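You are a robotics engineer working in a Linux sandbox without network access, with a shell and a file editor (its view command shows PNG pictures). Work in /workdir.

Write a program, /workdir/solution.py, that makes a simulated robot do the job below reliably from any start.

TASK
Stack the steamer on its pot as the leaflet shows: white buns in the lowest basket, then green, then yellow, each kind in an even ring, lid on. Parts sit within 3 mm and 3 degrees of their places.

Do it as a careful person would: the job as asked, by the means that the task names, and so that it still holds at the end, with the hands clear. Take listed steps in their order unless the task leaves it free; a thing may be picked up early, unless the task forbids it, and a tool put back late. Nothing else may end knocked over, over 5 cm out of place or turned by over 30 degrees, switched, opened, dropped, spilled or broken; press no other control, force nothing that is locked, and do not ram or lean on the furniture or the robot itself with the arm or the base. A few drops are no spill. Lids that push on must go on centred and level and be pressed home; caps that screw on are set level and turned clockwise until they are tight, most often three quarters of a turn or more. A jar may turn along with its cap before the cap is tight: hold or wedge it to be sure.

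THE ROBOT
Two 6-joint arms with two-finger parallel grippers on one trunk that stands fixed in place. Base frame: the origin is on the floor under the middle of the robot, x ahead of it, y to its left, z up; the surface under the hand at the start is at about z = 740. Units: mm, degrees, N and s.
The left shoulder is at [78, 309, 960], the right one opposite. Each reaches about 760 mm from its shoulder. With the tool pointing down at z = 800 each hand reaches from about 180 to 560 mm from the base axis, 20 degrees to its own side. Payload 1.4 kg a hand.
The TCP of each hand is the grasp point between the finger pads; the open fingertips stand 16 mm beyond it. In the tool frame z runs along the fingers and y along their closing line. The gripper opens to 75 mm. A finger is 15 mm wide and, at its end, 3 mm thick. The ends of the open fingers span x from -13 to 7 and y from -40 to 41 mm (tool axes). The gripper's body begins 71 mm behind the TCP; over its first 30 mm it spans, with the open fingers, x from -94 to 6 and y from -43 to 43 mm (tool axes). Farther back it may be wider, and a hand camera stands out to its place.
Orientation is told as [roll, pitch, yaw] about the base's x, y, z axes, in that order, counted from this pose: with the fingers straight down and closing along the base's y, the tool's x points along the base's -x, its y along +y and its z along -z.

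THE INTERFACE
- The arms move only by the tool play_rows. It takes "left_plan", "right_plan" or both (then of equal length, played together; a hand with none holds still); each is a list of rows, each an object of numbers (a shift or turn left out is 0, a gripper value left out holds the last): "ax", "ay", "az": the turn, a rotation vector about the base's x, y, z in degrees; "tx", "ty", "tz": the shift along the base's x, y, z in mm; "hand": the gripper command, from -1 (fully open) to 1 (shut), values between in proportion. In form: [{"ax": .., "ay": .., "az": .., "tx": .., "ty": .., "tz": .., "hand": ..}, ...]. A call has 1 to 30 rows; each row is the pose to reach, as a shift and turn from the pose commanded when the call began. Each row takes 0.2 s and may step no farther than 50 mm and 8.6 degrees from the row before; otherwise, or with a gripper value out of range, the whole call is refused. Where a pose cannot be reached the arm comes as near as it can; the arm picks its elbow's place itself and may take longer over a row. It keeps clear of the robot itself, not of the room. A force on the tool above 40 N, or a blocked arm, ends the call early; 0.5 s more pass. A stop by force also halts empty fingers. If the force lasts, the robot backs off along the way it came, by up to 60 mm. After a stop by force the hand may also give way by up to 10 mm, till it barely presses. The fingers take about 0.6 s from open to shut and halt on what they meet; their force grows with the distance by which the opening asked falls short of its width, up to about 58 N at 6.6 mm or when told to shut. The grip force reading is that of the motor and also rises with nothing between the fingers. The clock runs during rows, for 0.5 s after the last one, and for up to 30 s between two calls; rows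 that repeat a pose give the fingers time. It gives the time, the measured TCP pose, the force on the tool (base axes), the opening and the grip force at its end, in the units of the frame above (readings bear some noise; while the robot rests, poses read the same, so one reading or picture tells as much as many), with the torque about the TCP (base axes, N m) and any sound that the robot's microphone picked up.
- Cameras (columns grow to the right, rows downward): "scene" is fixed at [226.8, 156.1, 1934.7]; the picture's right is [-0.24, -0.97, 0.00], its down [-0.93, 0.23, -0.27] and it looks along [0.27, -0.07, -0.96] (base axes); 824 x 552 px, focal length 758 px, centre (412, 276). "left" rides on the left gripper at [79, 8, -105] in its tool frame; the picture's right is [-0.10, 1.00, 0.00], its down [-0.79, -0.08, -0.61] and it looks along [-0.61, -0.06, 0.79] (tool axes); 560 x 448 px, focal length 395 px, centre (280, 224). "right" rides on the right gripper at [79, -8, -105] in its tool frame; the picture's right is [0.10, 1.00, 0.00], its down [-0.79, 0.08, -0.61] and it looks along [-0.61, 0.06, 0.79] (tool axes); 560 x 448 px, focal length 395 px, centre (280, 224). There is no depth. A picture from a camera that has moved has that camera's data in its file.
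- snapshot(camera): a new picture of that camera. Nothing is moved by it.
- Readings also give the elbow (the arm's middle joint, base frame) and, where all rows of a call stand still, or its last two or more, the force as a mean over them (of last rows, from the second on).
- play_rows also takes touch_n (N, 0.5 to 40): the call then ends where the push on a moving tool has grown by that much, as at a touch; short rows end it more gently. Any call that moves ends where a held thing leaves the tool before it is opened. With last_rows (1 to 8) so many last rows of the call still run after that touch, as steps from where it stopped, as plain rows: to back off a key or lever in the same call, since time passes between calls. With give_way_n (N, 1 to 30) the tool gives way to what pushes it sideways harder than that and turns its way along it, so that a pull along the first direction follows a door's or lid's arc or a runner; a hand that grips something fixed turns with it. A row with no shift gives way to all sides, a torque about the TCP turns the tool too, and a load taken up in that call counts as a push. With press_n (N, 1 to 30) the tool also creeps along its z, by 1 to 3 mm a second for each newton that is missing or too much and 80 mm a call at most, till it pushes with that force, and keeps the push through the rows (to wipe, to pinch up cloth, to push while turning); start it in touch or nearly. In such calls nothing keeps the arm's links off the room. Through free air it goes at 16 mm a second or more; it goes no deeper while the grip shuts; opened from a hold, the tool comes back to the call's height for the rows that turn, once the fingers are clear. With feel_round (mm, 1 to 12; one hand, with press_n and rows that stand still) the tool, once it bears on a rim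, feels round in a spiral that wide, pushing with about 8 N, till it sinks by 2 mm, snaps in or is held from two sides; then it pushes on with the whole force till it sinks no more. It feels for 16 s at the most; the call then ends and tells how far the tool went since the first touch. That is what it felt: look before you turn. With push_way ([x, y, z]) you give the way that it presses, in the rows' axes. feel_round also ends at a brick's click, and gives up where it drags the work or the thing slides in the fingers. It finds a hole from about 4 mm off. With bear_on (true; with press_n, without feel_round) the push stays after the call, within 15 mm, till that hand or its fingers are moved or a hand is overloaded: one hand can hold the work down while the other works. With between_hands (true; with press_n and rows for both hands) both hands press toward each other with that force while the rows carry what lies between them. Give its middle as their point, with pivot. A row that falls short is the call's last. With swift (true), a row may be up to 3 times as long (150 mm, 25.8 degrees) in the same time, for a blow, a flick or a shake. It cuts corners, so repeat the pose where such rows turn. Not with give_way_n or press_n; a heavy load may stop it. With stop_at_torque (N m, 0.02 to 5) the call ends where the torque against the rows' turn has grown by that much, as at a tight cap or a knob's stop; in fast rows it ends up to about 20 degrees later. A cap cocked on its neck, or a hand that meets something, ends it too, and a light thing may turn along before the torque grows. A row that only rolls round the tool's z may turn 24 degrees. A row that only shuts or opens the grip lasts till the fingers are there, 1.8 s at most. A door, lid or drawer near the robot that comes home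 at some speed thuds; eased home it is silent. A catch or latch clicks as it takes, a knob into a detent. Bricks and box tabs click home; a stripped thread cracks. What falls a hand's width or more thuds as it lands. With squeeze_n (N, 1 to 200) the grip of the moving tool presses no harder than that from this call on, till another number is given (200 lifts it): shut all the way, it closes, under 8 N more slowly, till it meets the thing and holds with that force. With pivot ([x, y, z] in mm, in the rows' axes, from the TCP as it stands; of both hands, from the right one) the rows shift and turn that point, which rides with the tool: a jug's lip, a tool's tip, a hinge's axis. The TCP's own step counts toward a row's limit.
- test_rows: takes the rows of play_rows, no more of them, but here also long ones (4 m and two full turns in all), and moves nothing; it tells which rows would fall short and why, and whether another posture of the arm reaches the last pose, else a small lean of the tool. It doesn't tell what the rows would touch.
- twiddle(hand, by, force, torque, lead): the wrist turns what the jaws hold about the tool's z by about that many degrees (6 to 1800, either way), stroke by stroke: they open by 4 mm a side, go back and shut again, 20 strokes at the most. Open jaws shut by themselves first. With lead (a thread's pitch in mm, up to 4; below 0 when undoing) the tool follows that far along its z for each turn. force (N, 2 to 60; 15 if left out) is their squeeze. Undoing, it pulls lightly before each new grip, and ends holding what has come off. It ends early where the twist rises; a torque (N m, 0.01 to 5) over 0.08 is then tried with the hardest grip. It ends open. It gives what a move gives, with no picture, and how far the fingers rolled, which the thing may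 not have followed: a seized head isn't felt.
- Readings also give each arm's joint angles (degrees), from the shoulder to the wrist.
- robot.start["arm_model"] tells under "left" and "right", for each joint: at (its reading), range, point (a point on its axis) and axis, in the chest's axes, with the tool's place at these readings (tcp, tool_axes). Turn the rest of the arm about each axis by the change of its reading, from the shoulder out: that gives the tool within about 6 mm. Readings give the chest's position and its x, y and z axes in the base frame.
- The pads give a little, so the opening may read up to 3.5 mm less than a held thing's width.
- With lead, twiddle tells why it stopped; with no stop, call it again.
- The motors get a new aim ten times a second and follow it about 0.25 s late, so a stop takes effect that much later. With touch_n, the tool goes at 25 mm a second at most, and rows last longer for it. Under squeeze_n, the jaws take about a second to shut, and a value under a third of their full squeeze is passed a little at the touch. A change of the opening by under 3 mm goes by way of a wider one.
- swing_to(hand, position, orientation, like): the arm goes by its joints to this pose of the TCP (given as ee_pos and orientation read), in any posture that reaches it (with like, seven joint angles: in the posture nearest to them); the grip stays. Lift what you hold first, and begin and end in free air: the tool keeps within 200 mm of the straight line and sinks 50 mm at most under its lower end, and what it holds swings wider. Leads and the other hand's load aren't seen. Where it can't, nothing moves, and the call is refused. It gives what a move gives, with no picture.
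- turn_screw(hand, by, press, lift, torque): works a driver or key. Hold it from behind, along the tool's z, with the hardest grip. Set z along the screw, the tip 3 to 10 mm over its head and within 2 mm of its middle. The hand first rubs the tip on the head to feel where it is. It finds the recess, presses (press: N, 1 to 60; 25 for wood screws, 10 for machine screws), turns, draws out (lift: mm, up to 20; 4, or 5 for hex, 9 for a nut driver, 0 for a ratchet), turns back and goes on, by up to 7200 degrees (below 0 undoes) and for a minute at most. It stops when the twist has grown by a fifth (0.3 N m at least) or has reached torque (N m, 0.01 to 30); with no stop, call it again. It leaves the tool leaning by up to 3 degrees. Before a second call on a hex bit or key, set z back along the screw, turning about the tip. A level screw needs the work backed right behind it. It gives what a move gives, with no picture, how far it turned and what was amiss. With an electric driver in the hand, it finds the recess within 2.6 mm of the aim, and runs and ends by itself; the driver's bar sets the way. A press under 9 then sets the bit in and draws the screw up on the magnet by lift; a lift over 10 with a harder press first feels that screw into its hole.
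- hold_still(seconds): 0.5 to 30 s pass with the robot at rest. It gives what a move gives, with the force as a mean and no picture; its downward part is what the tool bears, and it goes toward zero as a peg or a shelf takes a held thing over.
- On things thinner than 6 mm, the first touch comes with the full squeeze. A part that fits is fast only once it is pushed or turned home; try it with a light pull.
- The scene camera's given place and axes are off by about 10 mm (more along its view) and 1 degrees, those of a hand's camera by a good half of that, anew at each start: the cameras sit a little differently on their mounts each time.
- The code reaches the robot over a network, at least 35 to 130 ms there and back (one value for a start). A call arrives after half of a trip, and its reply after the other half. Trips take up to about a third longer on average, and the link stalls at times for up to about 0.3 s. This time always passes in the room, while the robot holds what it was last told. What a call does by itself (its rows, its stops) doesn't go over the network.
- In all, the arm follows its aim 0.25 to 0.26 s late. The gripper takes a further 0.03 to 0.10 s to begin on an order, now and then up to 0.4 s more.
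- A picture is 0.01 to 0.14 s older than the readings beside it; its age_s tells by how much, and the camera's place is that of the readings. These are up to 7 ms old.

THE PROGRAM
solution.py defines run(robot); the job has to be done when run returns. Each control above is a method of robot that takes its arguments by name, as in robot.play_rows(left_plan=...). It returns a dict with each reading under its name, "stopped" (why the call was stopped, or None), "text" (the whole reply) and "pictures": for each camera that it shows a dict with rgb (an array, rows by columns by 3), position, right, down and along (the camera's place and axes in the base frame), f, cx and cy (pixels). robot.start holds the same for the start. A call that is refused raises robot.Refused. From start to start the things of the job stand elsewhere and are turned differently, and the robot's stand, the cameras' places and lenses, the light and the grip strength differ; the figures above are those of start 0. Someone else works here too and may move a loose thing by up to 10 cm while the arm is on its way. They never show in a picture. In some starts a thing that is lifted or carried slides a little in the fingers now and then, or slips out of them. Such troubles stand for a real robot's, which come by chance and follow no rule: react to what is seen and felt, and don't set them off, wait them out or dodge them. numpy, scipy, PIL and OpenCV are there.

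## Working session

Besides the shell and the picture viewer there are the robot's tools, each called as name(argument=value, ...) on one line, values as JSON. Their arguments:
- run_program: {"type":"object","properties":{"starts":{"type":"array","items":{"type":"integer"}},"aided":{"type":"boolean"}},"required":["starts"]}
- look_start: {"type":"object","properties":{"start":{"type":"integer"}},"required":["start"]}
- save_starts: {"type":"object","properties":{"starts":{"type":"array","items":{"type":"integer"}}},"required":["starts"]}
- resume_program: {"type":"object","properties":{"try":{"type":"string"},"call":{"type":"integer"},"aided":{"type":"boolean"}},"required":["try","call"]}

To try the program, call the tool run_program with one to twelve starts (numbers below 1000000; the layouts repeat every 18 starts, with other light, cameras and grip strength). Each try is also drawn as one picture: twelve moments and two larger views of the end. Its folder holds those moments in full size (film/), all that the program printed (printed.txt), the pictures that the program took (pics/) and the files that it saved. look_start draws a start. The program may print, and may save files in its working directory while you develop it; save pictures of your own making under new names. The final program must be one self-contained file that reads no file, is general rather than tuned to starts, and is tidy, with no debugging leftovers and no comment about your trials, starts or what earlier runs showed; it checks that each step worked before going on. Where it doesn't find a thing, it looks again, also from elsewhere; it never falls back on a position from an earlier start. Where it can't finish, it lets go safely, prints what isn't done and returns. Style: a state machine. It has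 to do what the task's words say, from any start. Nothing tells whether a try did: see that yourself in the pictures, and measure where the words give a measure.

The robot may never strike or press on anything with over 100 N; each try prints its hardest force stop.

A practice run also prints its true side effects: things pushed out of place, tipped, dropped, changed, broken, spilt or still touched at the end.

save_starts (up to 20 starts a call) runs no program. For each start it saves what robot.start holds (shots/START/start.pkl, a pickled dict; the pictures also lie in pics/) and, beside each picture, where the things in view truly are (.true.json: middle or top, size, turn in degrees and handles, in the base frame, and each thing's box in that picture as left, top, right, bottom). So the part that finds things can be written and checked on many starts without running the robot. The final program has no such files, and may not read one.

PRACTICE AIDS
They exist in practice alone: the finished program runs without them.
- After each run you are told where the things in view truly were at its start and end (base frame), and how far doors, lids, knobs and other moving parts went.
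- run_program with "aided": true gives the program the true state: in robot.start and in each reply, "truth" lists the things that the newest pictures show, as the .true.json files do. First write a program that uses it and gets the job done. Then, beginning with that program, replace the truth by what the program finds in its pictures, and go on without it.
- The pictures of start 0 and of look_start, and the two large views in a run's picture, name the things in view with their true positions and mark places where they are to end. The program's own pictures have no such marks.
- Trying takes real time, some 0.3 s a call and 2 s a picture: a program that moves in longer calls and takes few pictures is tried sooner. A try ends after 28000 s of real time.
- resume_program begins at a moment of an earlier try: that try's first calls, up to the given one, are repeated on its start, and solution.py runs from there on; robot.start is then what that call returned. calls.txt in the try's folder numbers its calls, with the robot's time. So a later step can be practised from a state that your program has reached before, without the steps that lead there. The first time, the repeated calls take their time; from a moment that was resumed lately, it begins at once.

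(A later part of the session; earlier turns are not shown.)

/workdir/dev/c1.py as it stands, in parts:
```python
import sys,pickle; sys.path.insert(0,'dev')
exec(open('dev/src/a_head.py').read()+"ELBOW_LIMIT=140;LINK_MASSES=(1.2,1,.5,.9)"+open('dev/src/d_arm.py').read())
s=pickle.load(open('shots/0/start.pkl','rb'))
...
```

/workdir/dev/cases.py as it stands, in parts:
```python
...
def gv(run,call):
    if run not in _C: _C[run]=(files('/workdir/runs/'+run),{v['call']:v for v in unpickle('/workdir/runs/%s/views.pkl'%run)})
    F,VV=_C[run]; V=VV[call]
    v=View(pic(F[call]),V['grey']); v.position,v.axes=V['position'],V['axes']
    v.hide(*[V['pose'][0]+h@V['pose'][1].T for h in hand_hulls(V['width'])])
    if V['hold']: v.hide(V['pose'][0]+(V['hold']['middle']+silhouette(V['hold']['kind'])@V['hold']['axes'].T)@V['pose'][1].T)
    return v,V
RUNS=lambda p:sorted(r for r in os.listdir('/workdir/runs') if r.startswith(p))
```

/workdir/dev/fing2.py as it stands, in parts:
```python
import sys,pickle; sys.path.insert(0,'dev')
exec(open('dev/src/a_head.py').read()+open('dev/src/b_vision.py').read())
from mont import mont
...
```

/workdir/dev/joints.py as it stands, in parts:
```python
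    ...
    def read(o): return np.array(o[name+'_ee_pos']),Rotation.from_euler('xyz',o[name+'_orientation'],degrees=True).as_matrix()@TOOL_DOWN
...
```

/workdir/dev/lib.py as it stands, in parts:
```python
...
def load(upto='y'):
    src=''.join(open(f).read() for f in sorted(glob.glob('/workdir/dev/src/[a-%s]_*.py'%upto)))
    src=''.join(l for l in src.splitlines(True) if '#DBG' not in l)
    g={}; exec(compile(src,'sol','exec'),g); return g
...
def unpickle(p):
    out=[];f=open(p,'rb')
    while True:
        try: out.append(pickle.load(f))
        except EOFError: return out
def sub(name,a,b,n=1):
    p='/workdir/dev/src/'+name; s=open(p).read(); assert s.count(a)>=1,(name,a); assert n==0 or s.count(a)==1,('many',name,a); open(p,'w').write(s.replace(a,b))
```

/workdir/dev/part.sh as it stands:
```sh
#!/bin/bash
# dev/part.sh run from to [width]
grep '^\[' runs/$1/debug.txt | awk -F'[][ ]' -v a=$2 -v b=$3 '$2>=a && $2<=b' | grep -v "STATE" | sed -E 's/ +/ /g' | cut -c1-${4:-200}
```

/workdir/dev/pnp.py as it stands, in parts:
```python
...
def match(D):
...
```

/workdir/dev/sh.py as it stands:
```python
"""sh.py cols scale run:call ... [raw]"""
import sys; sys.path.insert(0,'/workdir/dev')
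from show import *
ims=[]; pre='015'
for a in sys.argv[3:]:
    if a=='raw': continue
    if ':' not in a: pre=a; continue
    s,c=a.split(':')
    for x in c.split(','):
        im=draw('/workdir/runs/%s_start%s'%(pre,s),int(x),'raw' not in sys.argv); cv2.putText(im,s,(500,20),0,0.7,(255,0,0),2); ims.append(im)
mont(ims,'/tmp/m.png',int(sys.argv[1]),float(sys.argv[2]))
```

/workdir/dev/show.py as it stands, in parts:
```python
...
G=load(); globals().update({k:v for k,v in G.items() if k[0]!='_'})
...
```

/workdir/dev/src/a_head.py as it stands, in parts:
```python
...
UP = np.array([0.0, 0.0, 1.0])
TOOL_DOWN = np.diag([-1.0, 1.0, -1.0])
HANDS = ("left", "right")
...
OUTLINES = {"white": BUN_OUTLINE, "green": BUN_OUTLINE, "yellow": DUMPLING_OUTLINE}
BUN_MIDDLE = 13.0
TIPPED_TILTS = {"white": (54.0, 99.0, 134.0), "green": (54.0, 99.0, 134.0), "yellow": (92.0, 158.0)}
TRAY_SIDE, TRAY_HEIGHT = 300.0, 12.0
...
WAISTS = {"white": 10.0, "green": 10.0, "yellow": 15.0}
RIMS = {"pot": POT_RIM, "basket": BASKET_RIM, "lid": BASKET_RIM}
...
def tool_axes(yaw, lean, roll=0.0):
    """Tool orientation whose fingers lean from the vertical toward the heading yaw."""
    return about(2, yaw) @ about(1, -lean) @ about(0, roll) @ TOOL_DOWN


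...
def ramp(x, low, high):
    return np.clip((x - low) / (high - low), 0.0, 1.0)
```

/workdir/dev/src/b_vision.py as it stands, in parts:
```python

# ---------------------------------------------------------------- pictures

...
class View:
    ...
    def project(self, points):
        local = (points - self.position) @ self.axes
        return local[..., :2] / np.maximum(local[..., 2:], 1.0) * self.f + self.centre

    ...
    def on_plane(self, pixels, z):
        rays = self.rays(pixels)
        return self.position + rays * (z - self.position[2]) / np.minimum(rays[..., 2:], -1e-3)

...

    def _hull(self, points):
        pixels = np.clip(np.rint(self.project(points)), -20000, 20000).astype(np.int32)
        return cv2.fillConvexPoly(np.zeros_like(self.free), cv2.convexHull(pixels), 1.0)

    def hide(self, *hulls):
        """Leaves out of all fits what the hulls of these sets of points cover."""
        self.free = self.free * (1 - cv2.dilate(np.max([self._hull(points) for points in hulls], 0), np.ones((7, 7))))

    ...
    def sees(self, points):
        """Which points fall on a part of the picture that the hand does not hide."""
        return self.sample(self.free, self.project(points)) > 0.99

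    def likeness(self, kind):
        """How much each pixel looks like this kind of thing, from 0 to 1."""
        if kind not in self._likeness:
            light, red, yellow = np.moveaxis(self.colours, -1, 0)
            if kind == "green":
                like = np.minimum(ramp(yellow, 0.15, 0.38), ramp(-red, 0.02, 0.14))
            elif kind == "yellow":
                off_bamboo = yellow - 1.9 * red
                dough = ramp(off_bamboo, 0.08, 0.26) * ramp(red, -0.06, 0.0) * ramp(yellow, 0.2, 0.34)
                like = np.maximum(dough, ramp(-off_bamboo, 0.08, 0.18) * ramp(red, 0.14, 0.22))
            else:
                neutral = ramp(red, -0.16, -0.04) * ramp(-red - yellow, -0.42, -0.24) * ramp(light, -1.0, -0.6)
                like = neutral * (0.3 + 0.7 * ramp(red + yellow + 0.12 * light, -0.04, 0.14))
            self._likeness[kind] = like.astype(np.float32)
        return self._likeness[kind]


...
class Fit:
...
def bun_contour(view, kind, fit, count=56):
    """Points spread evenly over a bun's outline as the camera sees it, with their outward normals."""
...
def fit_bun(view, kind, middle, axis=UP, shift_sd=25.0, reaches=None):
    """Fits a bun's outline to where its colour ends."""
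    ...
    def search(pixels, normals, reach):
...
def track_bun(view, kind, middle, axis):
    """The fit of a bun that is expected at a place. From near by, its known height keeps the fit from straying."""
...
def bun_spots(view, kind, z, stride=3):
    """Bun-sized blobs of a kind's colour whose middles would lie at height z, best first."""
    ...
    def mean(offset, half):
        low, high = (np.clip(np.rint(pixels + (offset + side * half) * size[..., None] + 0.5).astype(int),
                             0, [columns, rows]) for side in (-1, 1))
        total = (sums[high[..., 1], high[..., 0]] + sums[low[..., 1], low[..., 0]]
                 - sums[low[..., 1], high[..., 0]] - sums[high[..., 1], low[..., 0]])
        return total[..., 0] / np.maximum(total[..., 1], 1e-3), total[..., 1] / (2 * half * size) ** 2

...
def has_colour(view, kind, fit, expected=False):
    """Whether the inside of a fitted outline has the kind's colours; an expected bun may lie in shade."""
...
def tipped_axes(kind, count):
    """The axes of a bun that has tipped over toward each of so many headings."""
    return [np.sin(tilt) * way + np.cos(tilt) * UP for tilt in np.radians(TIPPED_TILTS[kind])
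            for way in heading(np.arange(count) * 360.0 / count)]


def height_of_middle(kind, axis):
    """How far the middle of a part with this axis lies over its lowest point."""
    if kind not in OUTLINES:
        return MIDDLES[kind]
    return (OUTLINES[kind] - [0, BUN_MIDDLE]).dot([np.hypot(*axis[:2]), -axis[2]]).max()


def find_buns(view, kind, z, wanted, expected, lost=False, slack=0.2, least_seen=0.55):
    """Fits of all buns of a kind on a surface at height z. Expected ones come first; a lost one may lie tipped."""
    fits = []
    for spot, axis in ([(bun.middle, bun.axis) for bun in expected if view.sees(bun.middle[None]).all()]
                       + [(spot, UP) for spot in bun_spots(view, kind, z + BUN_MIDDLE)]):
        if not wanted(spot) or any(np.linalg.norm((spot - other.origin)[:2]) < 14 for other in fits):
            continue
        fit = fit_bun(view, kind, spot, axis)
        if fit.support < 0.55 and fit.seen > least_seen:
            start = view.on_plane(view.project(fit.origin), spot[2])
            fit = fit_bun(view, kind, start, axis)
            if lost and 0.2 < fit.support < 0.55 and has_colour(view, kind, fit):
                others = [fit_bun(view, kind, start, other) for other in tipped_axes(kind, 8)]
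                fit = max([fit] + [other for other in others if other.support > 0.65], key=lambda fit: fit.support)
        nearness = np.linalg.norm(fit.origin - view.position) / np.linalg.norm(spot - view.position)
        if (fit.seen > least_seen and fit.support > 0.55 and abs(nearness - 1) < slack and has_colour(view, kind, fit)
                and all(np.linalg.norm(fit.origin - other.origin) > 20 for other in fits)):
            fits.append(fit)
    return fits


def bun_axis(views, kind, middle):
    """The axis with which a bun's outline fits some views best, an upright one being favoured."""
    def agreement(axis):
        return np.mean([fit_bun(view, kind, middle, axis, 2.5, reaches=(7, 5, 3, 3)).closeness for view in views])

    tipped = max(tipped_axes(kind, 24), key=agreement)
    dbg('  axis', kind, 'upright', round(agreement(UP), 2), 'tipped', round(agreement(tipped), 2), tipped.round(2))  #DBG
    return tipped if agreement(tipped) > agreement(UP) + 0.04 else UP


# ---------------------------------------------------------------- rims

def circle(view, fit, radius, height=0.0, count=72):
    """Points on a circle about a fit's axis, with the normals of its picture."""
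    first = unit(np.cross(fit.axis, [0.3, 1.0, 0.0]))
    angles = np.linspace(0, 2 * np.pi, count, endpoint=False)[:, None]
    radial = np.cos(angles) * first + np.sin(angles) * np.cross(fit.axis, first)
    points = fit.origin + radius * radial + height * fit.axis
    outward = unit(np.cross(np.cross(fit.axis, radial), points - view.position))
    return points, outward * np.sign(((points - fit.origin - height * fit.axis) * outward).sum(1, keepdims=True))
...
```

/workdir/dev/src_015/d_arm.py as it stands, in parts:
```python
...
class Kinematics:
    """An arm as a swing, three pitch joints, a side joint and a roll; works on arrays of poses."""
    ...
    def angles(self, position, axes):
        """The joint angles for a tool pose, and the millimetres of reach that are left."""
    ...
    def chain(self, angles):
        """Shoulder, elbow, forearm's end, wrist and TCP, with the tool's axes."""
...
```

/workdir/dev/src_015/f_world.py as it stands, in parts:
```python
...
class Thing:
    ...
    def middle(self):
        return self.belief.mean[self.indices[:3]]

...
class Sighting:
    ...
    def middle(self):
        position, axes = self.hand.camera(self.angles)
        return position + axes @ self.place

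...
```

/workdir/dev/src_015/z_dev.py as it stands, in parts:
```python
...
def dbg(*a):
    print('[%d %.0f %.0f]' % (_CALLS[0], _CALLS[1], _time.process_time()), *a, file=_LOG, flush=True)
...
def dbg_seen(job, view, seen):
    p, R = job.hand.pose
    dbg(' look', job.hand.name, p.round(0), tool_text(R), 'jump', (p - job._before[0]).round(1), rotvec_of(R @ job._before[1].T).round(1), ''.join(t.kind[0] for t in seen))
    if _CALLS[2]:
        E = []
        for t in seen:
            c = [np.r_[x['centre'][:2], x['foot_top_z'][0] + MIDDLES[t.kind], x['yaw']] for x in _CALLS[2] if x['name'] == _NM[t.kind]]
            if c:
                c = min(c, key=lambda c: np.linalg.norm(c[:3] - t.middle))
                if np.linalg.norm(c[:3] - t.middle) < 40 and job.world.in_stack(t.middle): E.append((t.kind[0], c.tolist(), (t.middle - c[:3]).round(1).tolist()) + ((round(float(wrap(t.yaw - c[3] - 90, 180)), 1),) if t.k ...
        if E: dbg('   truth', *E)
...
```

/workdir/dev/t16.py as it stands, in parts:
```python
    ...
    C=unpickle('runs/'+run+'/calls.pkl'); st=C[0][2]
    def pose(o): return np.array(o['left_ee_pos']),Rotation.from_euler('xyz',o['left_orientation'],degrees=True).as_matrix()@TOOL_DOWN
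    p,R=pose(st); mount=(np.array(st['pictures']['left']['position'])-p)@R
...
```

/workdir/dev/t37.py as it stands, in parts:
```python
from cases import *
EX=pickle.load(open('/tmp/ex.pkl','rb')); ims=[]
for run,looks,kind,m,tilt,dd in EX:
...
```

View /tmp/m.png

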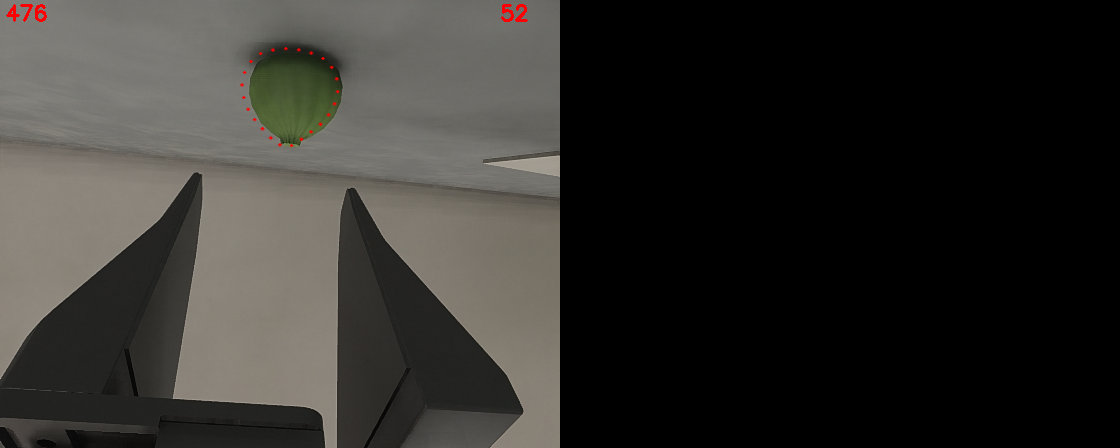

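```bash
cd /workdir/dev && cat > t39.py <<'E'
from cases import *
R=[]
for run in RUNS('015'):
    L=open('/workdir/runs/%s/debug.txt'%run).read().splitlines()
    for i,l in enumerate(L):
        if 'CHOSEN' in l: kind=l.split('CHOSEN')[1].split()[1]; got=False
        if '  gripped' in l and kind in OUTLINES:
            yaw,lean,roll=map(float,re.search(r'\(([-\d ]+)\)',l).group(1).split()); w=float(re.search(r' w ([\d.]+)',l).group(1)); call=int(l.split()[0][1:])
            p=np.array(re.search(r'gripped \[([^\]]*)\]',l).group(1).split(),float); h=np.array(eval(re.search(r"'held', (\[.*\])",l).group(1))); A=tool_axes(yaw,lean,roll)
            plan=(h-p+(WAISTS[kind]-13)*UP)@A; fit=None; tr=''
            for m in L[i+1:i+14]:
                if 'CHOSEN' in m: break
                if 'TROUBLE' in m: tr=m.split('TROUBLE')[1]; break
                if '  hold ' in m: fit=np.array(re.search(r'fit \[([^\]]*)\]',m).group(1).split(),float)+((WAISTS[kind]-13)*UP)@A; break
            R.append((run[-2:],call,kind,lean,roll,w,plan,fit,tr))
for lo,hi in ((-40,-5),(-5,15),(15,32),(32,47),(47,65)):
    for ks in (('white','green'),('yellow',)):
        S=[r for r in R if lo<=r[3]<hi and r[2] in ks and r[7] is not None]
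        if S: P=np.array([r[6] for r in S]);F=np.array([r[7] for r in S]); print(lo,hi,ks[0],len(S),'plan',P.mean(0)[::2].round(1),'fit',F.mean(0)[::2].round(1),'sd',F.std(0)[::2].round(1),'max',F.max(0)[::2].round(1),'w',np.mean([r[5] for r in S]).round(1))
for r in R:
    if r[8] and r[0]!='41' or (r[7] is not None and (r[7][2]>15.5 or r[7][0]>7)): print(*r[:6],r[6].round(1),None if r[7] is None else r[7].round(1),r[8][:40])
E
python3 t39.py | head -50
```

```text
-40 -5 white 7 plan [-0.2 12. ] fit [-0.5 11.2] sd [1.1 2.1] max [ 0.9 14.7] w 32.0
-40 -5 yellow 3 plan [1.8 9.3] fit [2.3 8.9] sd [1.2 1.7] max [ 4.  11.3] w 30.1
-5 15 white 65 plan [-0.3 10.4] fit [0.9 9.1] sd [1.4 1.9] max [ 3.7 14. ] w 32.0
-5 15 yellow 2 plan [-0.5  8.9] fit [-0.9  7.7] sd [1.8 1.7] max [0.9 9.3] w 30.0
15 32 white 30 plan [ 0.2 10.9] fit [ 1.1 10.3] sd [1.7 1.9] max [ 5.4 14.8] w 32.1
15 32 yellow 40 plan [-0.4 10.1] fit [-0.6 10.2] sd [1.7 1.9] max [ 4.  15.6] w 29.9
32 47 white 88 plan [ 0.5 11. ] fit [ 1.3 10.5] sd [1.3 1.3] max [ 4.6 13.7] w 32.1
32 47 yellow 37 plan [-0.3  9.9] fit [-0.8 10.8] sd [2.1 1.4] max [ 1.9 15.4] w 30.0
47 65 white 25 plan [ 4.6 14. ] fit [ 5.1 13.7] sd [3.7 2.1] max [10.4 17. ] w 31.2
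47 65 yellow 13 plan [ 4.6 13.5] fit [ 4.9 13.7] sd [3.7 2.6] max [10.2 19. ] w 29.5
38 495 white 55.0 7.0 30.8 [ 7.1  0.2 15.2] [ 7.9  0.1 14.6] 
39 149 white 55.0 -7.0 30.7 [ 5.8 -0.2 14.1] [ 8.2  0.1 13.2] 
39 352 green 50.0 -7.0 32.5 [ 0.7 -0.2 11.8] None  the arm was stopped on its way 
41 496 green 55.0 -7.0 30.3 [ 8.3 -0.2 15.7] [ 8.6  0.  17. ] 
41 647 green 53.0 -7.0 30.3 [ 9.7 -0.2 15.1] [10.4  0.1 14. ] 
41 869 yellow 21.0 -0.0 28.8 [ 2.5 -0.1 14.6] [ 4.  -0.2 15.6] 
45 272 green 53.0 7.0 30.1 [ 8.6  0.3 17. ] [10.4 -0.1 16. ] 
45 594 yellow 53.0 0.0 29.0 [ 5.4  0.  14.2] [ 4.6  0.1 16.6] 
46 477 yellow 58.0 0.0 29.4 [ 9.5 -0.1 13.4] [ 9.9  0.  14.5] 
46 828 yellow 53.0 1.0 29.4 [ 7.   0.1 16. ] [ 7.8  0.  17.4] 
48 372 green 51.0 7.0 34.8 [ 0.5  0.3 11.8] None  the part is not in the hand 
48 409 green 55.0 7.0 30.7 [ 7.9  0.2 17.3] [ 8.9  0.1 15.1] 
48 1302 yellow 53.0 1.0 29.4 [ 9.7 -0.2 17.2] [10.2  0.  19. ] 
48 1351 yellow 61.0 -0.0 29.5 [ 8.3 -0.  14.2] [ 9.1  0.  12.5] 
50 507 green 53.0 -7.0 30.8 [ 8.  -0.2 14.2] [ 8.6 -0.1 13.3] 
51 224 white 59.0 7.0 30.4 [ 9.   0.1 14.9] [ 8.3 -0.3 16.6] 
51 277 white 53.0 7.0 31.0 [ 5.6  0.3 15.7] [ 5.8  0.1 15.9] 
52 484 green 55.0 -0.0 0.1 [ 2.7  0.  13.6] None  the part is not in the hand 
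53 129 white 55.0 0.0 30.3 [ 7.  -0.1 16.1] [ 7.5  0.1 15.8] 
53 402 green 53.0 -7.0 30.5 [ 7.4 -0.2 15.3] [ 7.2  0.  16.4] 
```

```bash
cd /workdir/dev && cat > t40.py <<'E'
from cases import *
S=[];F=[]
for run in RUNS('015'):
    for l in open('/workdir/runs/%s/debug.txt'%run):
        if '  slide' in l:
            g=np.array(re.findall(r'\[([^\]]*)\]',l)[-1].split(),float); S.append((np.linalg.norm(g),run[-2:],l.split()[0][1:]))
    C=unpickle('/workdir/runs/%s/calls.pkl'%run); cmd={n:np.array(C[0][2][n+'_ee_pos']) for n in HANDS}
    for i,(n,k,o) in enumerate(C):
        if n=='play_rows':
            h='left' if 'left_plan' in k else 'right'; r=k[h+'_plan']; cmd[h]=cmd[h]+[r[-1].get(c,0) for c in('tx','ty','tz')]; rd=np.array(o[h+'_ee_pos'])
            if o['stopped'] or 'out of reach' in o['text']: cmd[h]=rd
            if len(r)>5: F.append((np.linalg.norm(cmd[h]-rd),run[-2:],i,len(r)))
for X in (S,F):
    a=np.array([x[0] for x in X]); print(len(a),np.percentile(a,[50,90,99,99.5,99.9]).round(1)); print([(round(x[0]),)+tuple(x[1:]) for x in X if x[0]>14.5][:60])
E
python3 t40.py | cut -c1-1500
```

```text
5666 [ 3.2  6.2 13.1 15.7 30.8]
[(19, '38', '370'), (15, '39', '716'), (41, '39', '930'), (49, '40', '689'), (49, '40', '692'), (33, '40', '693'), (30, '44', '494'), (16, '46', '638'), (15, '46', '647'), (15, '46', '665'), (15, '46', '683'), (15, '46', '701'), (27, '46', '880'), (17, '46', '896'), (46, '48', '573'), (97, '48', '574'), (23, '48', '579'), (15, '48', '582'), (17, '48', '586'), (15, '48', '587'), (17, '48', '744'), (15, '48', '747'), (17, '48', '756'), (16, '51', '883'), (18, '51', '905'), (17, '51', '913'), (16, '51', '921'), (17, '51', '929'), (17, '51', '937'), (17, '51', '945'), (16, '51', '953'), (17, '51', '961'), (16, '51', '969'), (17,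 '51', '977'), (16, '51', '985'), (15, '51', '993'), (16, '51', '1001'), (16, '51', '1009'), (17, '51', '1017'), (15, '51', '1025'), (15, '51', '1033'), (16, '51', '1041'), (17, '51', '1049')]
2001 [ 2.8  5.3 14.3 17.9 41.5]
[(34, '39', 929, 7), (58, '40', 688, 28), (58, '40', 691, 6), (42, '44', 493, 28), (20, '48', 580, 10), (19, '48', 588, 21), (15, '48', 745, 15), (17, '48', 757, 30), (15, '48', 1107, 20), (18, '48', 1109, 15), (16, '48', 1112, 12), (17, '48', 1114, 15), (22, '48', 1118, 7), (18, '48', 1121, 19), (15, '48', 1189, 19), (21, '48', 1197, 16), (18, '48', 1205, 20), (18, '48', 1343, 25), (17, '48', 1353, 15), (19, '48', 1370, 24)]
```

```bash
cd /workdir && dev/part.sh 015_start44 490 496 150 | head -12; dev/part.sh 015_start38 366 372 150 | head; dev/part.sh 015_start46 876 881 150 | head -9; cd dev; python3 - <<'E'
from cases import *
for run,cs in (('44',(493,494)),('38',(369,370)),('46',(879,880)),('48',(1107,1109,1118))):
    C=unpickle('/workdir/runs/015_start%s/calls.pkl'%run)
    for c in cs:
        n,k,o=C[c]
        if n=='play_rows':
            h='left' if 'left_plan' in k else 'right'; print(run,c,h,len(k[h+'_plan']),o[h+'_ee_pos'],o[h+'_joint angles'],o[h+'_wrist_force'],[l[:150] for l in o['text'].splitlines() if re.search('lean|reach|near|clear|short',l) and 'so far' not in l])
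E
```

```text
[492 961 393] look left [432. 356. 832.] (-70 27 -12) jump [-0.4 0.1 -0.3] [ 0.1 0.1 -0.1] y
[493 970 394] CUT lag 41.52328095703768
[493 970 394] TROUBLE the arm was stopped on its way 
[494 971 394] slide [ 0.1 -0. 15.1] [-0. -0. 0.] err [ -1.1 0.7 -13.8] lag [-21.7 1.5 -20.6]
[367 590 137] look right [705. 7. 806.] (30 59 -0) jump [ 1.8 -5. -4.3] [-0.4 0.2 -0. ] w
[368 591 137] slide [ -3.1 5.7 -21.3] [0.1 0.2 0.2] err [-0.6 -0.5 -3. ] lag [-0.4 0.5 -2.4]
[369 592 137] slide [ 0.5 0.6 -9. ] [ 0.3 -0.3 -0. ] err [0.7 0.1 4.3] lag [-1.1 0.5 -6.8]
[370 593 137] slide [ -0.7 -0. -12.4] [ 0.1 -0. -0.1] err [ 1.6 -0.5 12.2] lag [ -2.7 1.1 -19.1]
[370 593 137] before grip [703.7 11.9 777. ] (30 59 -0) w 49.9 0.1 F [10.4, 4.3, 2.7] lag [ -2.7 1.1 -19.1] [ 1.6 -0.5 12.2]
[370 593 137] TROUBLE the hand does not get to the part 
[371 594 137] slide [ 0.1 -0.1 15. ] [ 0. -0. 0.] err [ -1.3 1.2 -13.8] lag [-1.3 -0.3 -5.2]
[371 594 140] CHOSEN right white [709.9 16.8 753.4] tool (30 59 -0) goal [ 324. -128. 757.] None
[876 1382 209] look left [560. 562. 828.] (86 -1 -24) jump [0. 0. 0.] [0. 0. 0.] 
[879 1387 210] surprise lid [564.6 564.9 768.1] [5.9 2.8 1.7] 26 [-0.006 -0.001 1. ]
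[879 1387 210] moved lid [564.6 564.9 768.1] [570.4 567.7 769.8]
[879 1387 210] look left [534. 542. 917.] (100 -1 -12) jump [-0.3 -0.2 -1. ] [-0.1 0.1 -0. ] l
[879 1387 210] TROUBLE the part was not where it had been seen 
[880 1389 211] slide [-2.1 -1.6 13.8] [-0. 0. -0.] err [15.4 9.6 12.6] lag [-18.2 -12.4 -15.8]
[880 1389 211] CHOSEN left lid [569.8 567.4 768.2] tool (87 30 -40) goal [510. 189.6 972.8] -0.41398793301838843
44 493 left 28 [428.0, 306.5, 867.4] [2.6, 9.8, 0.0, 123.6, 16.5, 94.0, -15.5] [-4.1, 1.0, 18.2] []
44 494 left 2 [426.9, 307.2, 868.5] [2.6, 9.6, 0.0, 123.3, 17.3, 94.1, -15.4] [-1.7, -0.2, 0.2] []
38 369 right 1 [701.8, 16.0, 779.5] [25.2, 84.0, 0.0, 31.0, 5.0, 85.6, -0.1] [-12.3, -5.7, 3.8] []
38 370 right 1 [702.7, 15.4, 779.4] [25.1, 84.0, 0.0, 31.3, 4.5, 85.6, -0.1] [10.4, 4.3, 2.7] []
46 880 left 1 [548.0, 554.3, 948.9] [-32.9, 61.7, 0.0, 20.2, 78.7, 85.9, 64.7] [-4.6, -4.1, -2.4] []
48 1107 right 20 [544.8, -189.8, 843.2] [11.9, 39.6, 0.0, 84.1, 34.4, 100.5, 61.3] [0.4, 0.1, 1.3] []
48 1109 right 15 [542.1, -231.4, 838.1] [5.9, 40.9, 0.0, 82.4, 34.2, 76.5, -27.9] [-2.0, 0.4, 0.3] []
48 1118 right 7 [567.7, -154.5, 899.6] [18.3, 48.4, 0.0, 55.3, 53.2, 90.6, -26.0] [3.2, 0.5, -0.8] []
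```

```bash
cd /workdir/dev && cat > t41.py <<'E'
from cases import *
run=sys.argv[1]; C=unpickle('/workdir/runs/%s/calls.pkl'%run); VV=unpickle('/workdir/runs/%s/views.pkl'%run); S=C[0][2]
for call in map(int,sys.argv[2].split(',')):
    n,k,o=C[call]; name='left' if 'left_plan' in k else 'right'
    K=Kinematics(S['arm_model'][name],np.array(S['chest position']))
    V=[v for v in VV if v['call']<=call and v['hand']==name][-1]
    rd=np.array(o[name+'_ee_pos']),Rotation.from_euler('xyz',o[name+'_orientation'],degrees=True).as_matrix()@TOOL_DOWN
    a=K.angles(*rd)[0]; off=K.angles(*V['pose'])[0]-V['angles']; P,R=K.chain(a+off)
    print(call,name,'chain',P.round(0).tolist(),'cam',(P[-1]+R@V['mount'][0]).round(0),'mount',V['mount'][0].round(),'M',o[name+'_moment'],'F',o[name+'_wrist_force'],'w',o[name+'_gripper_width'])
    for t in V['things']:
        d=min(np.hypot(*(t[1]-p)[:2]) for p in P[2:])
        if d<(170 if t[0] in RIMS else 70): print('   ',t[0],t[1].round(0),t[4],'in tool',((t[1]-P[-1])@R).round(0))
    print('   truth',[(x['name'],x['centre']) for x in o.get('truth',[]) if np.hypot(*(np.array(x['centre'])-P[-1])[:2])<170])
E
python3 t41.py 015_start44 493 | cut -c1-330; python3 t41.py 015_start38 370| cut -c1-330;  python3 t41.py 015_start51 883| cut -c1-330; python3 t41.py 015_start39 929| cut -c1-330; cd ..; dev/part.sh 015_start44 484 492 150 | head -8; python3 dev/sh.py 2 1.0 44:492 38:367
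```

```text
493 left chain [[80.0, 299.0, 960.0], [130.0, 296.0, 1219.0], [350.0, 283.0, 1097.0], [386.0, 281.0, 1032.0], [430.0, 306.0, 868.0]] cam [306. 336. 931.] mount [  85.   11. -113.] M [-0.58, 0.2, -0.19] F [-4.1, 1.0, 18.2] w 74.7
    basket [459. 456. 798.] False in tool [ 55. 134.  85.]
    basket [398. 233. 861.] True in tool [  7. -78. -15.]
    white [429. 323. 754.] False in tool [ 58.  -8. 100.]
   truth [('steamer pot', [398.0, 232.0, 777.0]), ('bamboo basket', [398.0, 232.0, 835.0]), ('pork bun', [368.0, 209.0, 833.0]), ('pork bun', [366.0, 253.0, 833.0]), ('pork bun', [410.0, 195.0, 833.0]), ('pork bun', [432.0, 266.0, 833.0]), ('bamboo basket', [460.0, 454.0, 771.0])]
370 right chain [[78.0, -291.0, 960.0], [315.0, -178.0, 984.0], [540.0, -71.0, 941.0], [597.0, -44.0, 903.0], [702.0, 17.0, 781.0]] cam [606. -51. 771.] mount [ 68. -11. -96.] M [-0.67, 1.02, 0.03] F [10.4, 4.3, 2.7] w 49.9
    white [710.  16. 753.] False in tool [21. -5. 20.]
    green [512. -43. 757.] False in tool [ 120.   43. -155.]
   truth [('pork bun', [711.0, 18.0, 754.0])]
883 left chain [[72.0, 316.0, 960.0], [155.0, 430.0, 1183.0], [230.0, 533.0, 966.0], [262.0, 576.0, 915.0], [308.0, 655.0, 769.0]] cam [233. 550. 788.] mount [  74.   12. -106.] M [0.02, 0.09, 0.04] F [-1.9, -2.0, 4.5] w 30.7
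   truth [('open dumpling', [384.0, 561.0, 759.0]), ('open dumpling', [308.0, 664.0, 767.0])]
929 left chain [[66.0, 319.0, 960.0], [120.0, 483.0, 1159.0], [196.0, 719.0, 1209.0], [200.0, 730.0, 1136.0], [159.0, 782.0, 977.0]] cam [  96.  809. 1082.] mount [ 79.   5. -98.] M [0.46, 0.27, 0.27] F [1.0, -12.1, -1.0] w 75.1
   truth []
[487 951 389] look left [237. -49. 852.] (-140 27 -12) jump [-0.6 -0.3 0.5] [-0.1 0.1 -0.1] wy
[489 954 390] look left [236. -48. 852.] (-140 27 -12) jump [ 0.2 0.1 -0. ] [ 0. -0. 0.] wy
[489 954 391] axis white upright 0.79 tipped 0.43 [-0.19 0.69 -0.69]
[492 961 393] look left [432. 356. 832.] (-70 27 -12) jump [-0.4 0.1 -0.3] [ 0.1 0.1 -0.1] y
```

View /tmp/m.png

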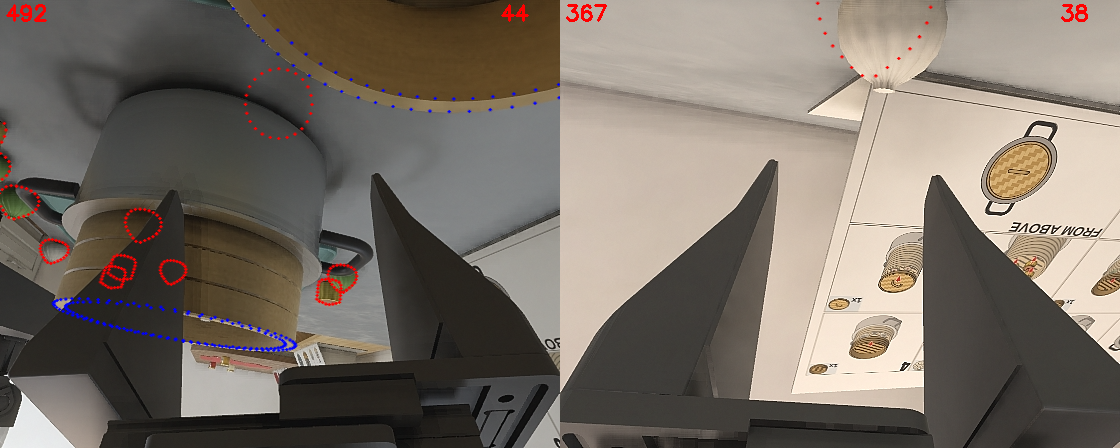

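```bash
cd /workdir/dev && python3 - <<'E'
from cases import *
C=unpickle('/workdir/runs/015_start40/calls.pkl')
print([i for i,c in enumerate(C) if 'leant' in c[2].get('text','')])
print([l[:220] for l in C[700][2]['text'].splitlines() if not re.match('(left|right)_|chest|t:',l)][:6])
print([l[:220] for l in C[688][2]['text'].splitlines() if not re.match('(left|right)_|chest|t:',l)][:6])
import collections; K=collections.Counter()
for run in RUNS('015'):
    for n,k,o in unpickle('/workdir/runs/%s/calls.pkl'%run):
        if n=='play_rows':
            for l in o['text'].splitlines():
                if not re.match('(left|right)_|chest|t:',l): K[re.sub(r'[-\d.]+','#',l)[:130]]+=1
for k,v in K.most_common(22): print(v,k)
for run in RUNS('015')[:6]:
    S=unpickle('/workdir/runs/%s/calls.pkl'%run)[0][2]; p=S['pictures']['left']; R=Rotation.from_euler('xyz',S['left_orientation'],degrees=True).as_matrix()@TOOL_DOWN
    W=pickle.load(open('/workdir/runs/%s/world.pkl'%run,'rb'))
    print(run,((np.array(p['position'])-S['left_ee_pos'])@R).round(1),W['mounts']['left'][0].round(1),[c.round(0).tolist() for c,m in W['trays']])
E
sed -n 1,60p src/c_parts.py | grep -n "def " ; grep -n "def " src/c_parts.py
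```

```text
[688, 689, 690, 691, 692, 693, 694]
['taken']
["left joints allow a turn about the tool's z of: [20.0, -220.0]", 'the left forearm leant on something, up to 22 N']
8467 left joints allow a turn about the tool's z of: [#, #]
1293 right joints allow a turn about the tool's z of: [#, #]
803 stops so far: #
28 hardest press of base, trunk or arm so far: # N
15 left hand out of reach, approached as far as the arm can: row # (row #: joint # at its end (# is at the shoulder); short by # mm a
12 the left forearm leant on something, up to # N
2 stopped in row # (left hand): the held thing left the tool; the commanded pose is now the measured one
2 the right forearm leant on something, up to # N
1 heard: thud
1 stopped in row # (left hand): the arm was blocked (forearm on something outside); the commanded pose is now the measured one
1 stopped in row # (right hand): the arm was blocked (hand on something outside); the commanded pose is now the measured one
015_start38 [  79.2    7.3 -105.2] [ 77.7   6.4 -97.9] [[424.0, -24.0, 746.0], [408.0, 496.0, 746.0]]
015_start39 [  79.     7.7 -105.1] [ 78.6   4.8 -98.1] [[424.0, -175.0, 746.0], [414.0, 365.0, 746.0]]
015_start40 [  79.5    7.2 -105.3] [  81.6   12.4 -108.1] [[371.0, -226.0, 746.0], [368.0, 311.0, 746.0]]
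015_start41 [  79.3    8.2 -104.9] [ 72.9  10.4 -96.5] [[475.0, -220.0, 746.0], [470.0, 331.0, 746.0]]
015_start44 [  79.1    8.2 -105. ] [  85.3   10.6 -113. ] [[372.0, -20.0, 746.0], [356.0, 515.0, 746.0]]
015_start45 [  79.5    7.7 -105.1] [  70.8    5.2 -101.6] [[420.0, -124.0, 746.0], [402.0, 414.0, 746.0]]
5:def fit_shape(view, shape, start, spread, reaches, polarity=1):
22:def along(corners, counts):
30:def finger_edges(width):
35:def fit_mount(view, width):
39:    def shape(values):
53:def hand_hulls(width):
5:def fit_shape(view, shape, start, spread, reaches, polarity=1):
22:def along(corners, counts):
30:def finger_edges(width):
35:def fit_mount(view, width):
39:    def shape(values):
53:def hand_hulls(width):
63:def tube_edges(view, points, directions, radius):
71:def tube_contrast(view, points, directions, radius):
78:def bow(start, reach, half, corner):
88:def pot_yaw(view, fit):
92:    def placed(yaw):
98:    def outlined(yaw):
107:    def shape(values):
115:def pattern(view, fit, depth, shows):
125:    def passing(height):
134:def across_stripes(places, detail):
136:    def striped(yaw):
150:def slat_yaw(view, fit):
160:def weave_yaw(view, fit):
174:def fit_held(view, kind, middle, axis):
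181:    def contour(fit):
193:def find_held(view, kind, middle, axis):
```

```bash
cd /workdir/dev && python3 - <<'E'
from lib import sub
# ---- vision
sub('b_vision.py','''    def _hull(self, points):''','''    def hull(self, points):''')
sub('b_vision.py','self._hull(','self.hull(',0)
sub('b_vision.py','''            elif kind == "yellow":
                off_bamboo = yellow - 1.9 * red
                dough = ramp(off_bamboo, 0.08, 0.26) * ramp(red, -0.06, 0.0) * ramp(yellow, 0.2, 0.34)
                like = np.maximum(dough, ramp(-off_bamboo, 0.08, 0.18) * ramp(red, 0.14, 0.22))
''','''            elif kind == "yellow":
                off_bamboo = yellow - 1.9 * red
                dough = ramp(off_bamboo, 0.08, 0.26) * ramp(red, -0.06, 0.0) * ramp(yellow, 0.2, 0.34)
                like = np.maximum(dough, ramp(-off_bamboo, 0.08, 0.18) * ramp(red, 0.14, 0.22))
            elif kind == "filling":
                like = ramp(1.9 * red - yellow, 0.0, 0.12) * ramp(red, 0.14, 0.22)
''')
s=open('src/b_vision.py').read()
a=s.index('def find_buns('); b=s.index('# ---------------------------------------------------------------- rims')
s=s[:a]+'''def find_buns(view, kind, z, wanted, expected, lost=False, slack=0.2, least_seen=0.55):
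    """Fits of all buns of a kind on a surface at height z: the expected ones and others, which may be lost ones."""
    def plausible(fit, spot, expected):
        nearness = np.linalg.norm(fit.origin - view.position) / np.linalg.norm(spot - view.position)
        return (fit.seen > least_seen and fit.support > 0.55 and abs(nearness - 1) < slack
                and has_colour(view, kind, fit, expected))

    tracked = [(track_bun(view, kind, bun.middle, bun.axis), bun.middle) for bun in expected
               if wanted(bun.middle) and view.sees(bun.middle[None]).all()]
    fits = [fit for fit, spot in tracked if plausible(fit, spot, np.linalg.norm(fit.origin - spot) < 10)]
    for spot in filter(wanted, bun_spots(view, kind, z + BUN_MIDDLE)):
        if any(np.linalg.norm((spot - other.origin)[:2]) < (14 if other.support > 0.7 else 5) for other in fits):
            continue
        fit = fit_bun(view, kind, spot)
        if fit.support < 0.55 and fit.seen > least_seen:
            start = view.on_plane(view.project(fit.origin), spot[2])
            fit = fit_bun(view, kind, start)
            if lost and 0.2 < fit.support < 0.55 and has_colour(view, kind, fit):
                others = [fit_bun(view, kind, start, other) for other in tipped_axes(kind, 8)]
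                fit = max([fit] + [other for other in others if other.support > 0.65], key=lambda fit: fit.support)
        if plausible(fit, spot, False):
            fit.support -= 0.1
            fits.append(fit)
    fits.sort(key=lambda fit: -fit.support)
    return [fit for index, fit in enumerate(fits)
            if all(np.linalg.norm(fit.origin - other.origin) > 20 for other in fits[:index])]


def filling_misfit(view, fit):
    """The share of a dumpling's picture in which its filling is not as the fit has it."""
    whole = view.hull(bun_contour(view, "yellow", fit)[0]) * view.free
    facing = fit.axis @ (view.position - fit.origin) > BUN_MIDDLE
    disc = facing * view.hull(circle(view, fit, FILLING_RADIUS, BUN_MIDDLE)[0])
    return (abs(view.likeness("filling") - disc) * whole).sum() / max(whole.sum(), 1)


def bun_axis(views, kind, middle, z):
    """The axis with which a bun on a surface at height z fits some views best, an upright one being favoured."""
    def centre(view):
        spots = [middle] + [spot for spot in bun_spots(view, kind, middle[2]) if np.linalg.norm(spot - middle) < 25]
        return view.project(max((fit_bun(view, kind, spot) for spot in spots), key=lambda fit: fit.support).origin)

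    def agreement(axis):
        fits = [fit_bun(view, kind, view.on_plane(pixel, z + height_of_middle(kind, axis)), axis, (4, 4, 1.5),
                        (7, 5, 3, 3)) for view, pixel in zip(views, centres)]
        return np.mean([fit.closeness - (filling_misfit(view, fit) if kind == "yellow" else 0)
                        for view, fit in zip(views, fits)])

    centres = [centre(view) for view in views]
    tipped = max(tipped_axes(kind, 24), key=agreement)
    dbg('  axis', kind, 'upright', round(agreement(UP), 2), 'tipped', round(agreement(tipped), 2), tipped.round(2))  #DBG
    return tipped if agreement(tipped) > agreement(UP) + 0.06 else UP


'''+s[b:]
open('src/b_vision.py','w').write(s)
sub('a_head.py','BUN_MIDDLE = 13.0\n','BUN_MIDDLE, FILLING_RADIUS = 13.0, 11.5\n')
E
cat > t36.py <<'E'
from cases import *
import lib
G['dbg']=print
src=open('src/b_vision.py').read(); exec(src[src.index('def bun_axis'):src.index('# ---------------------------------------------------------------- rims')].replace("dbg('  axis', kind,","print(").replace('tipped.round(2))','tipped.round(2),end=" ")'),G)
EX=pickle.load(open('/tmp/ex.pkl','rb'))
for run,looks,kind,m,tilt,dd in EX:
    if not tilt and not (kind=='yellow' and run[-2:] in('46','50','40')) and looks[0] not in (86,65,483): continue
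    vs=[gv(run,c)[0] for c in looks]
    V=gv(run,looks[-1])[1]; tr=min((x for x in V['truth']),key=lambda x:np.linalg.norm(np.array(x['centre'])-m)); z=744 if tr['foot_top_z'][0]>742 else 740
    print(run[-2:],looks,kind[0],'tilt',tilt,end=' '); a=G['bun_axis'](vs,kind,m,z); print('->',round(np.degrees(np.arccos(a[2]))))
E
python3 t36.py | sed -E 's/ +/ /g; s/\[ /[/g' | head -50
```

```text
38 [483] w tilt 0 upright 0.7 tipped 0.56 [0. 0.99 -0.16] -> 0
39 [362, 364] g tilt 134 upright 0.43 tipped 0.79 [0.72 0. -0.69] -> 134
39 [645, 647] g tilt 134 upright 0.37 tipped 0.53 [0.19 0.69 -0.69] -> 134
39 [674, 676] g tilt 54 upright 0.37 tipped 0.57 [0.7 -0.4 0.59] -> 54
39 [686, 688] g tilt 54 upright 0.37 tipped 0.56 [0.7 -0.4 0.59] -> 54
40 [65, 67] w tilt 0 upright 0.62 tipped 0.45 [-0.86 -0.49 -0.16] -> 0
40 [621, 623] y tilt 0 upright 0.5 tipped 0.12 [0.26 -0.97 -0.03] -> 0
40 [626, 628] y tilt 0 upright 0.59 tipped 0.19 [0.87 -0.5 -0.03] -> 0
40 [786, 788] y tilt 0 upright 0.6 tipped 0.19 [1. 0. -0.03] -> 0
40 [791, 793] y tilt 0 upright 0.61 tipped 0.16 [0.5 -0.87 -0.03] -> 0
44 [86, 88] w tilt 0 upright 0.59 tipped 0.41 [-0.86 -0.49 -0.16] -> 0
46 [498, 500] y tilt 0 upright 0.48 tipped 0.19 [0.5 0.87 -0.03] -> 0
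46 [724, 726] y tilt 92 upright -0.15 tipped 0.38 [-0.97 0.26 -0.03] -> 92
46 [748, 750] y tilt 0 upright 0.59 tipped 0.19 [0.36 0.1 -0.93] -> 0
46 [792, 794] y tilt 0 upright 0.5 tipped 0.22 [1. 0. -0.03] -> 0
48 [65, 67] w tilt 0 upright 0.71 tipped 0.58 [-0.78 0.21 0.59] -> 0
48 [395, 397] g tilt 134 upright 0.42 tipped 0.57 [0. 0.72 -0.69] -> 134
48 [591, 593] g tilt 99 upright 0.43 tipped 0.79 [0.7 0.7 -0.16] -> 99
48 [781, 783] g tilt 99 upright 0.33 tipped 0.54 [-0.7 -0.7 -0.16] -> 99
48 [1001, 1003] g tilt 99 upright 0.36 tipped 0.72 [-0.7 0.7 -0.16] -> 99
50 [841, 843] y tilt 0 upright 0.59 tipped 0.17 [0.97 -0.26 -0.03] -> 0
50 [846, 848] y tilt 0 upright 0.59 tipped 0.19 [0. 1. -0.03] -> 0
50 [851, 853] y tilt 0 upright 0.53 tipped 0.17 [-0.1 0.36 -0.93] -> 0
50 [857, 859] y tilt 0 upright 0.6 tipped 0.19 [0.26 -0.26 -0.93] -> 0
53 [65, 67] w tilt 0 upright 0.59 tipped 0.46 [-0.7 0.4 0.59] -> 0
```

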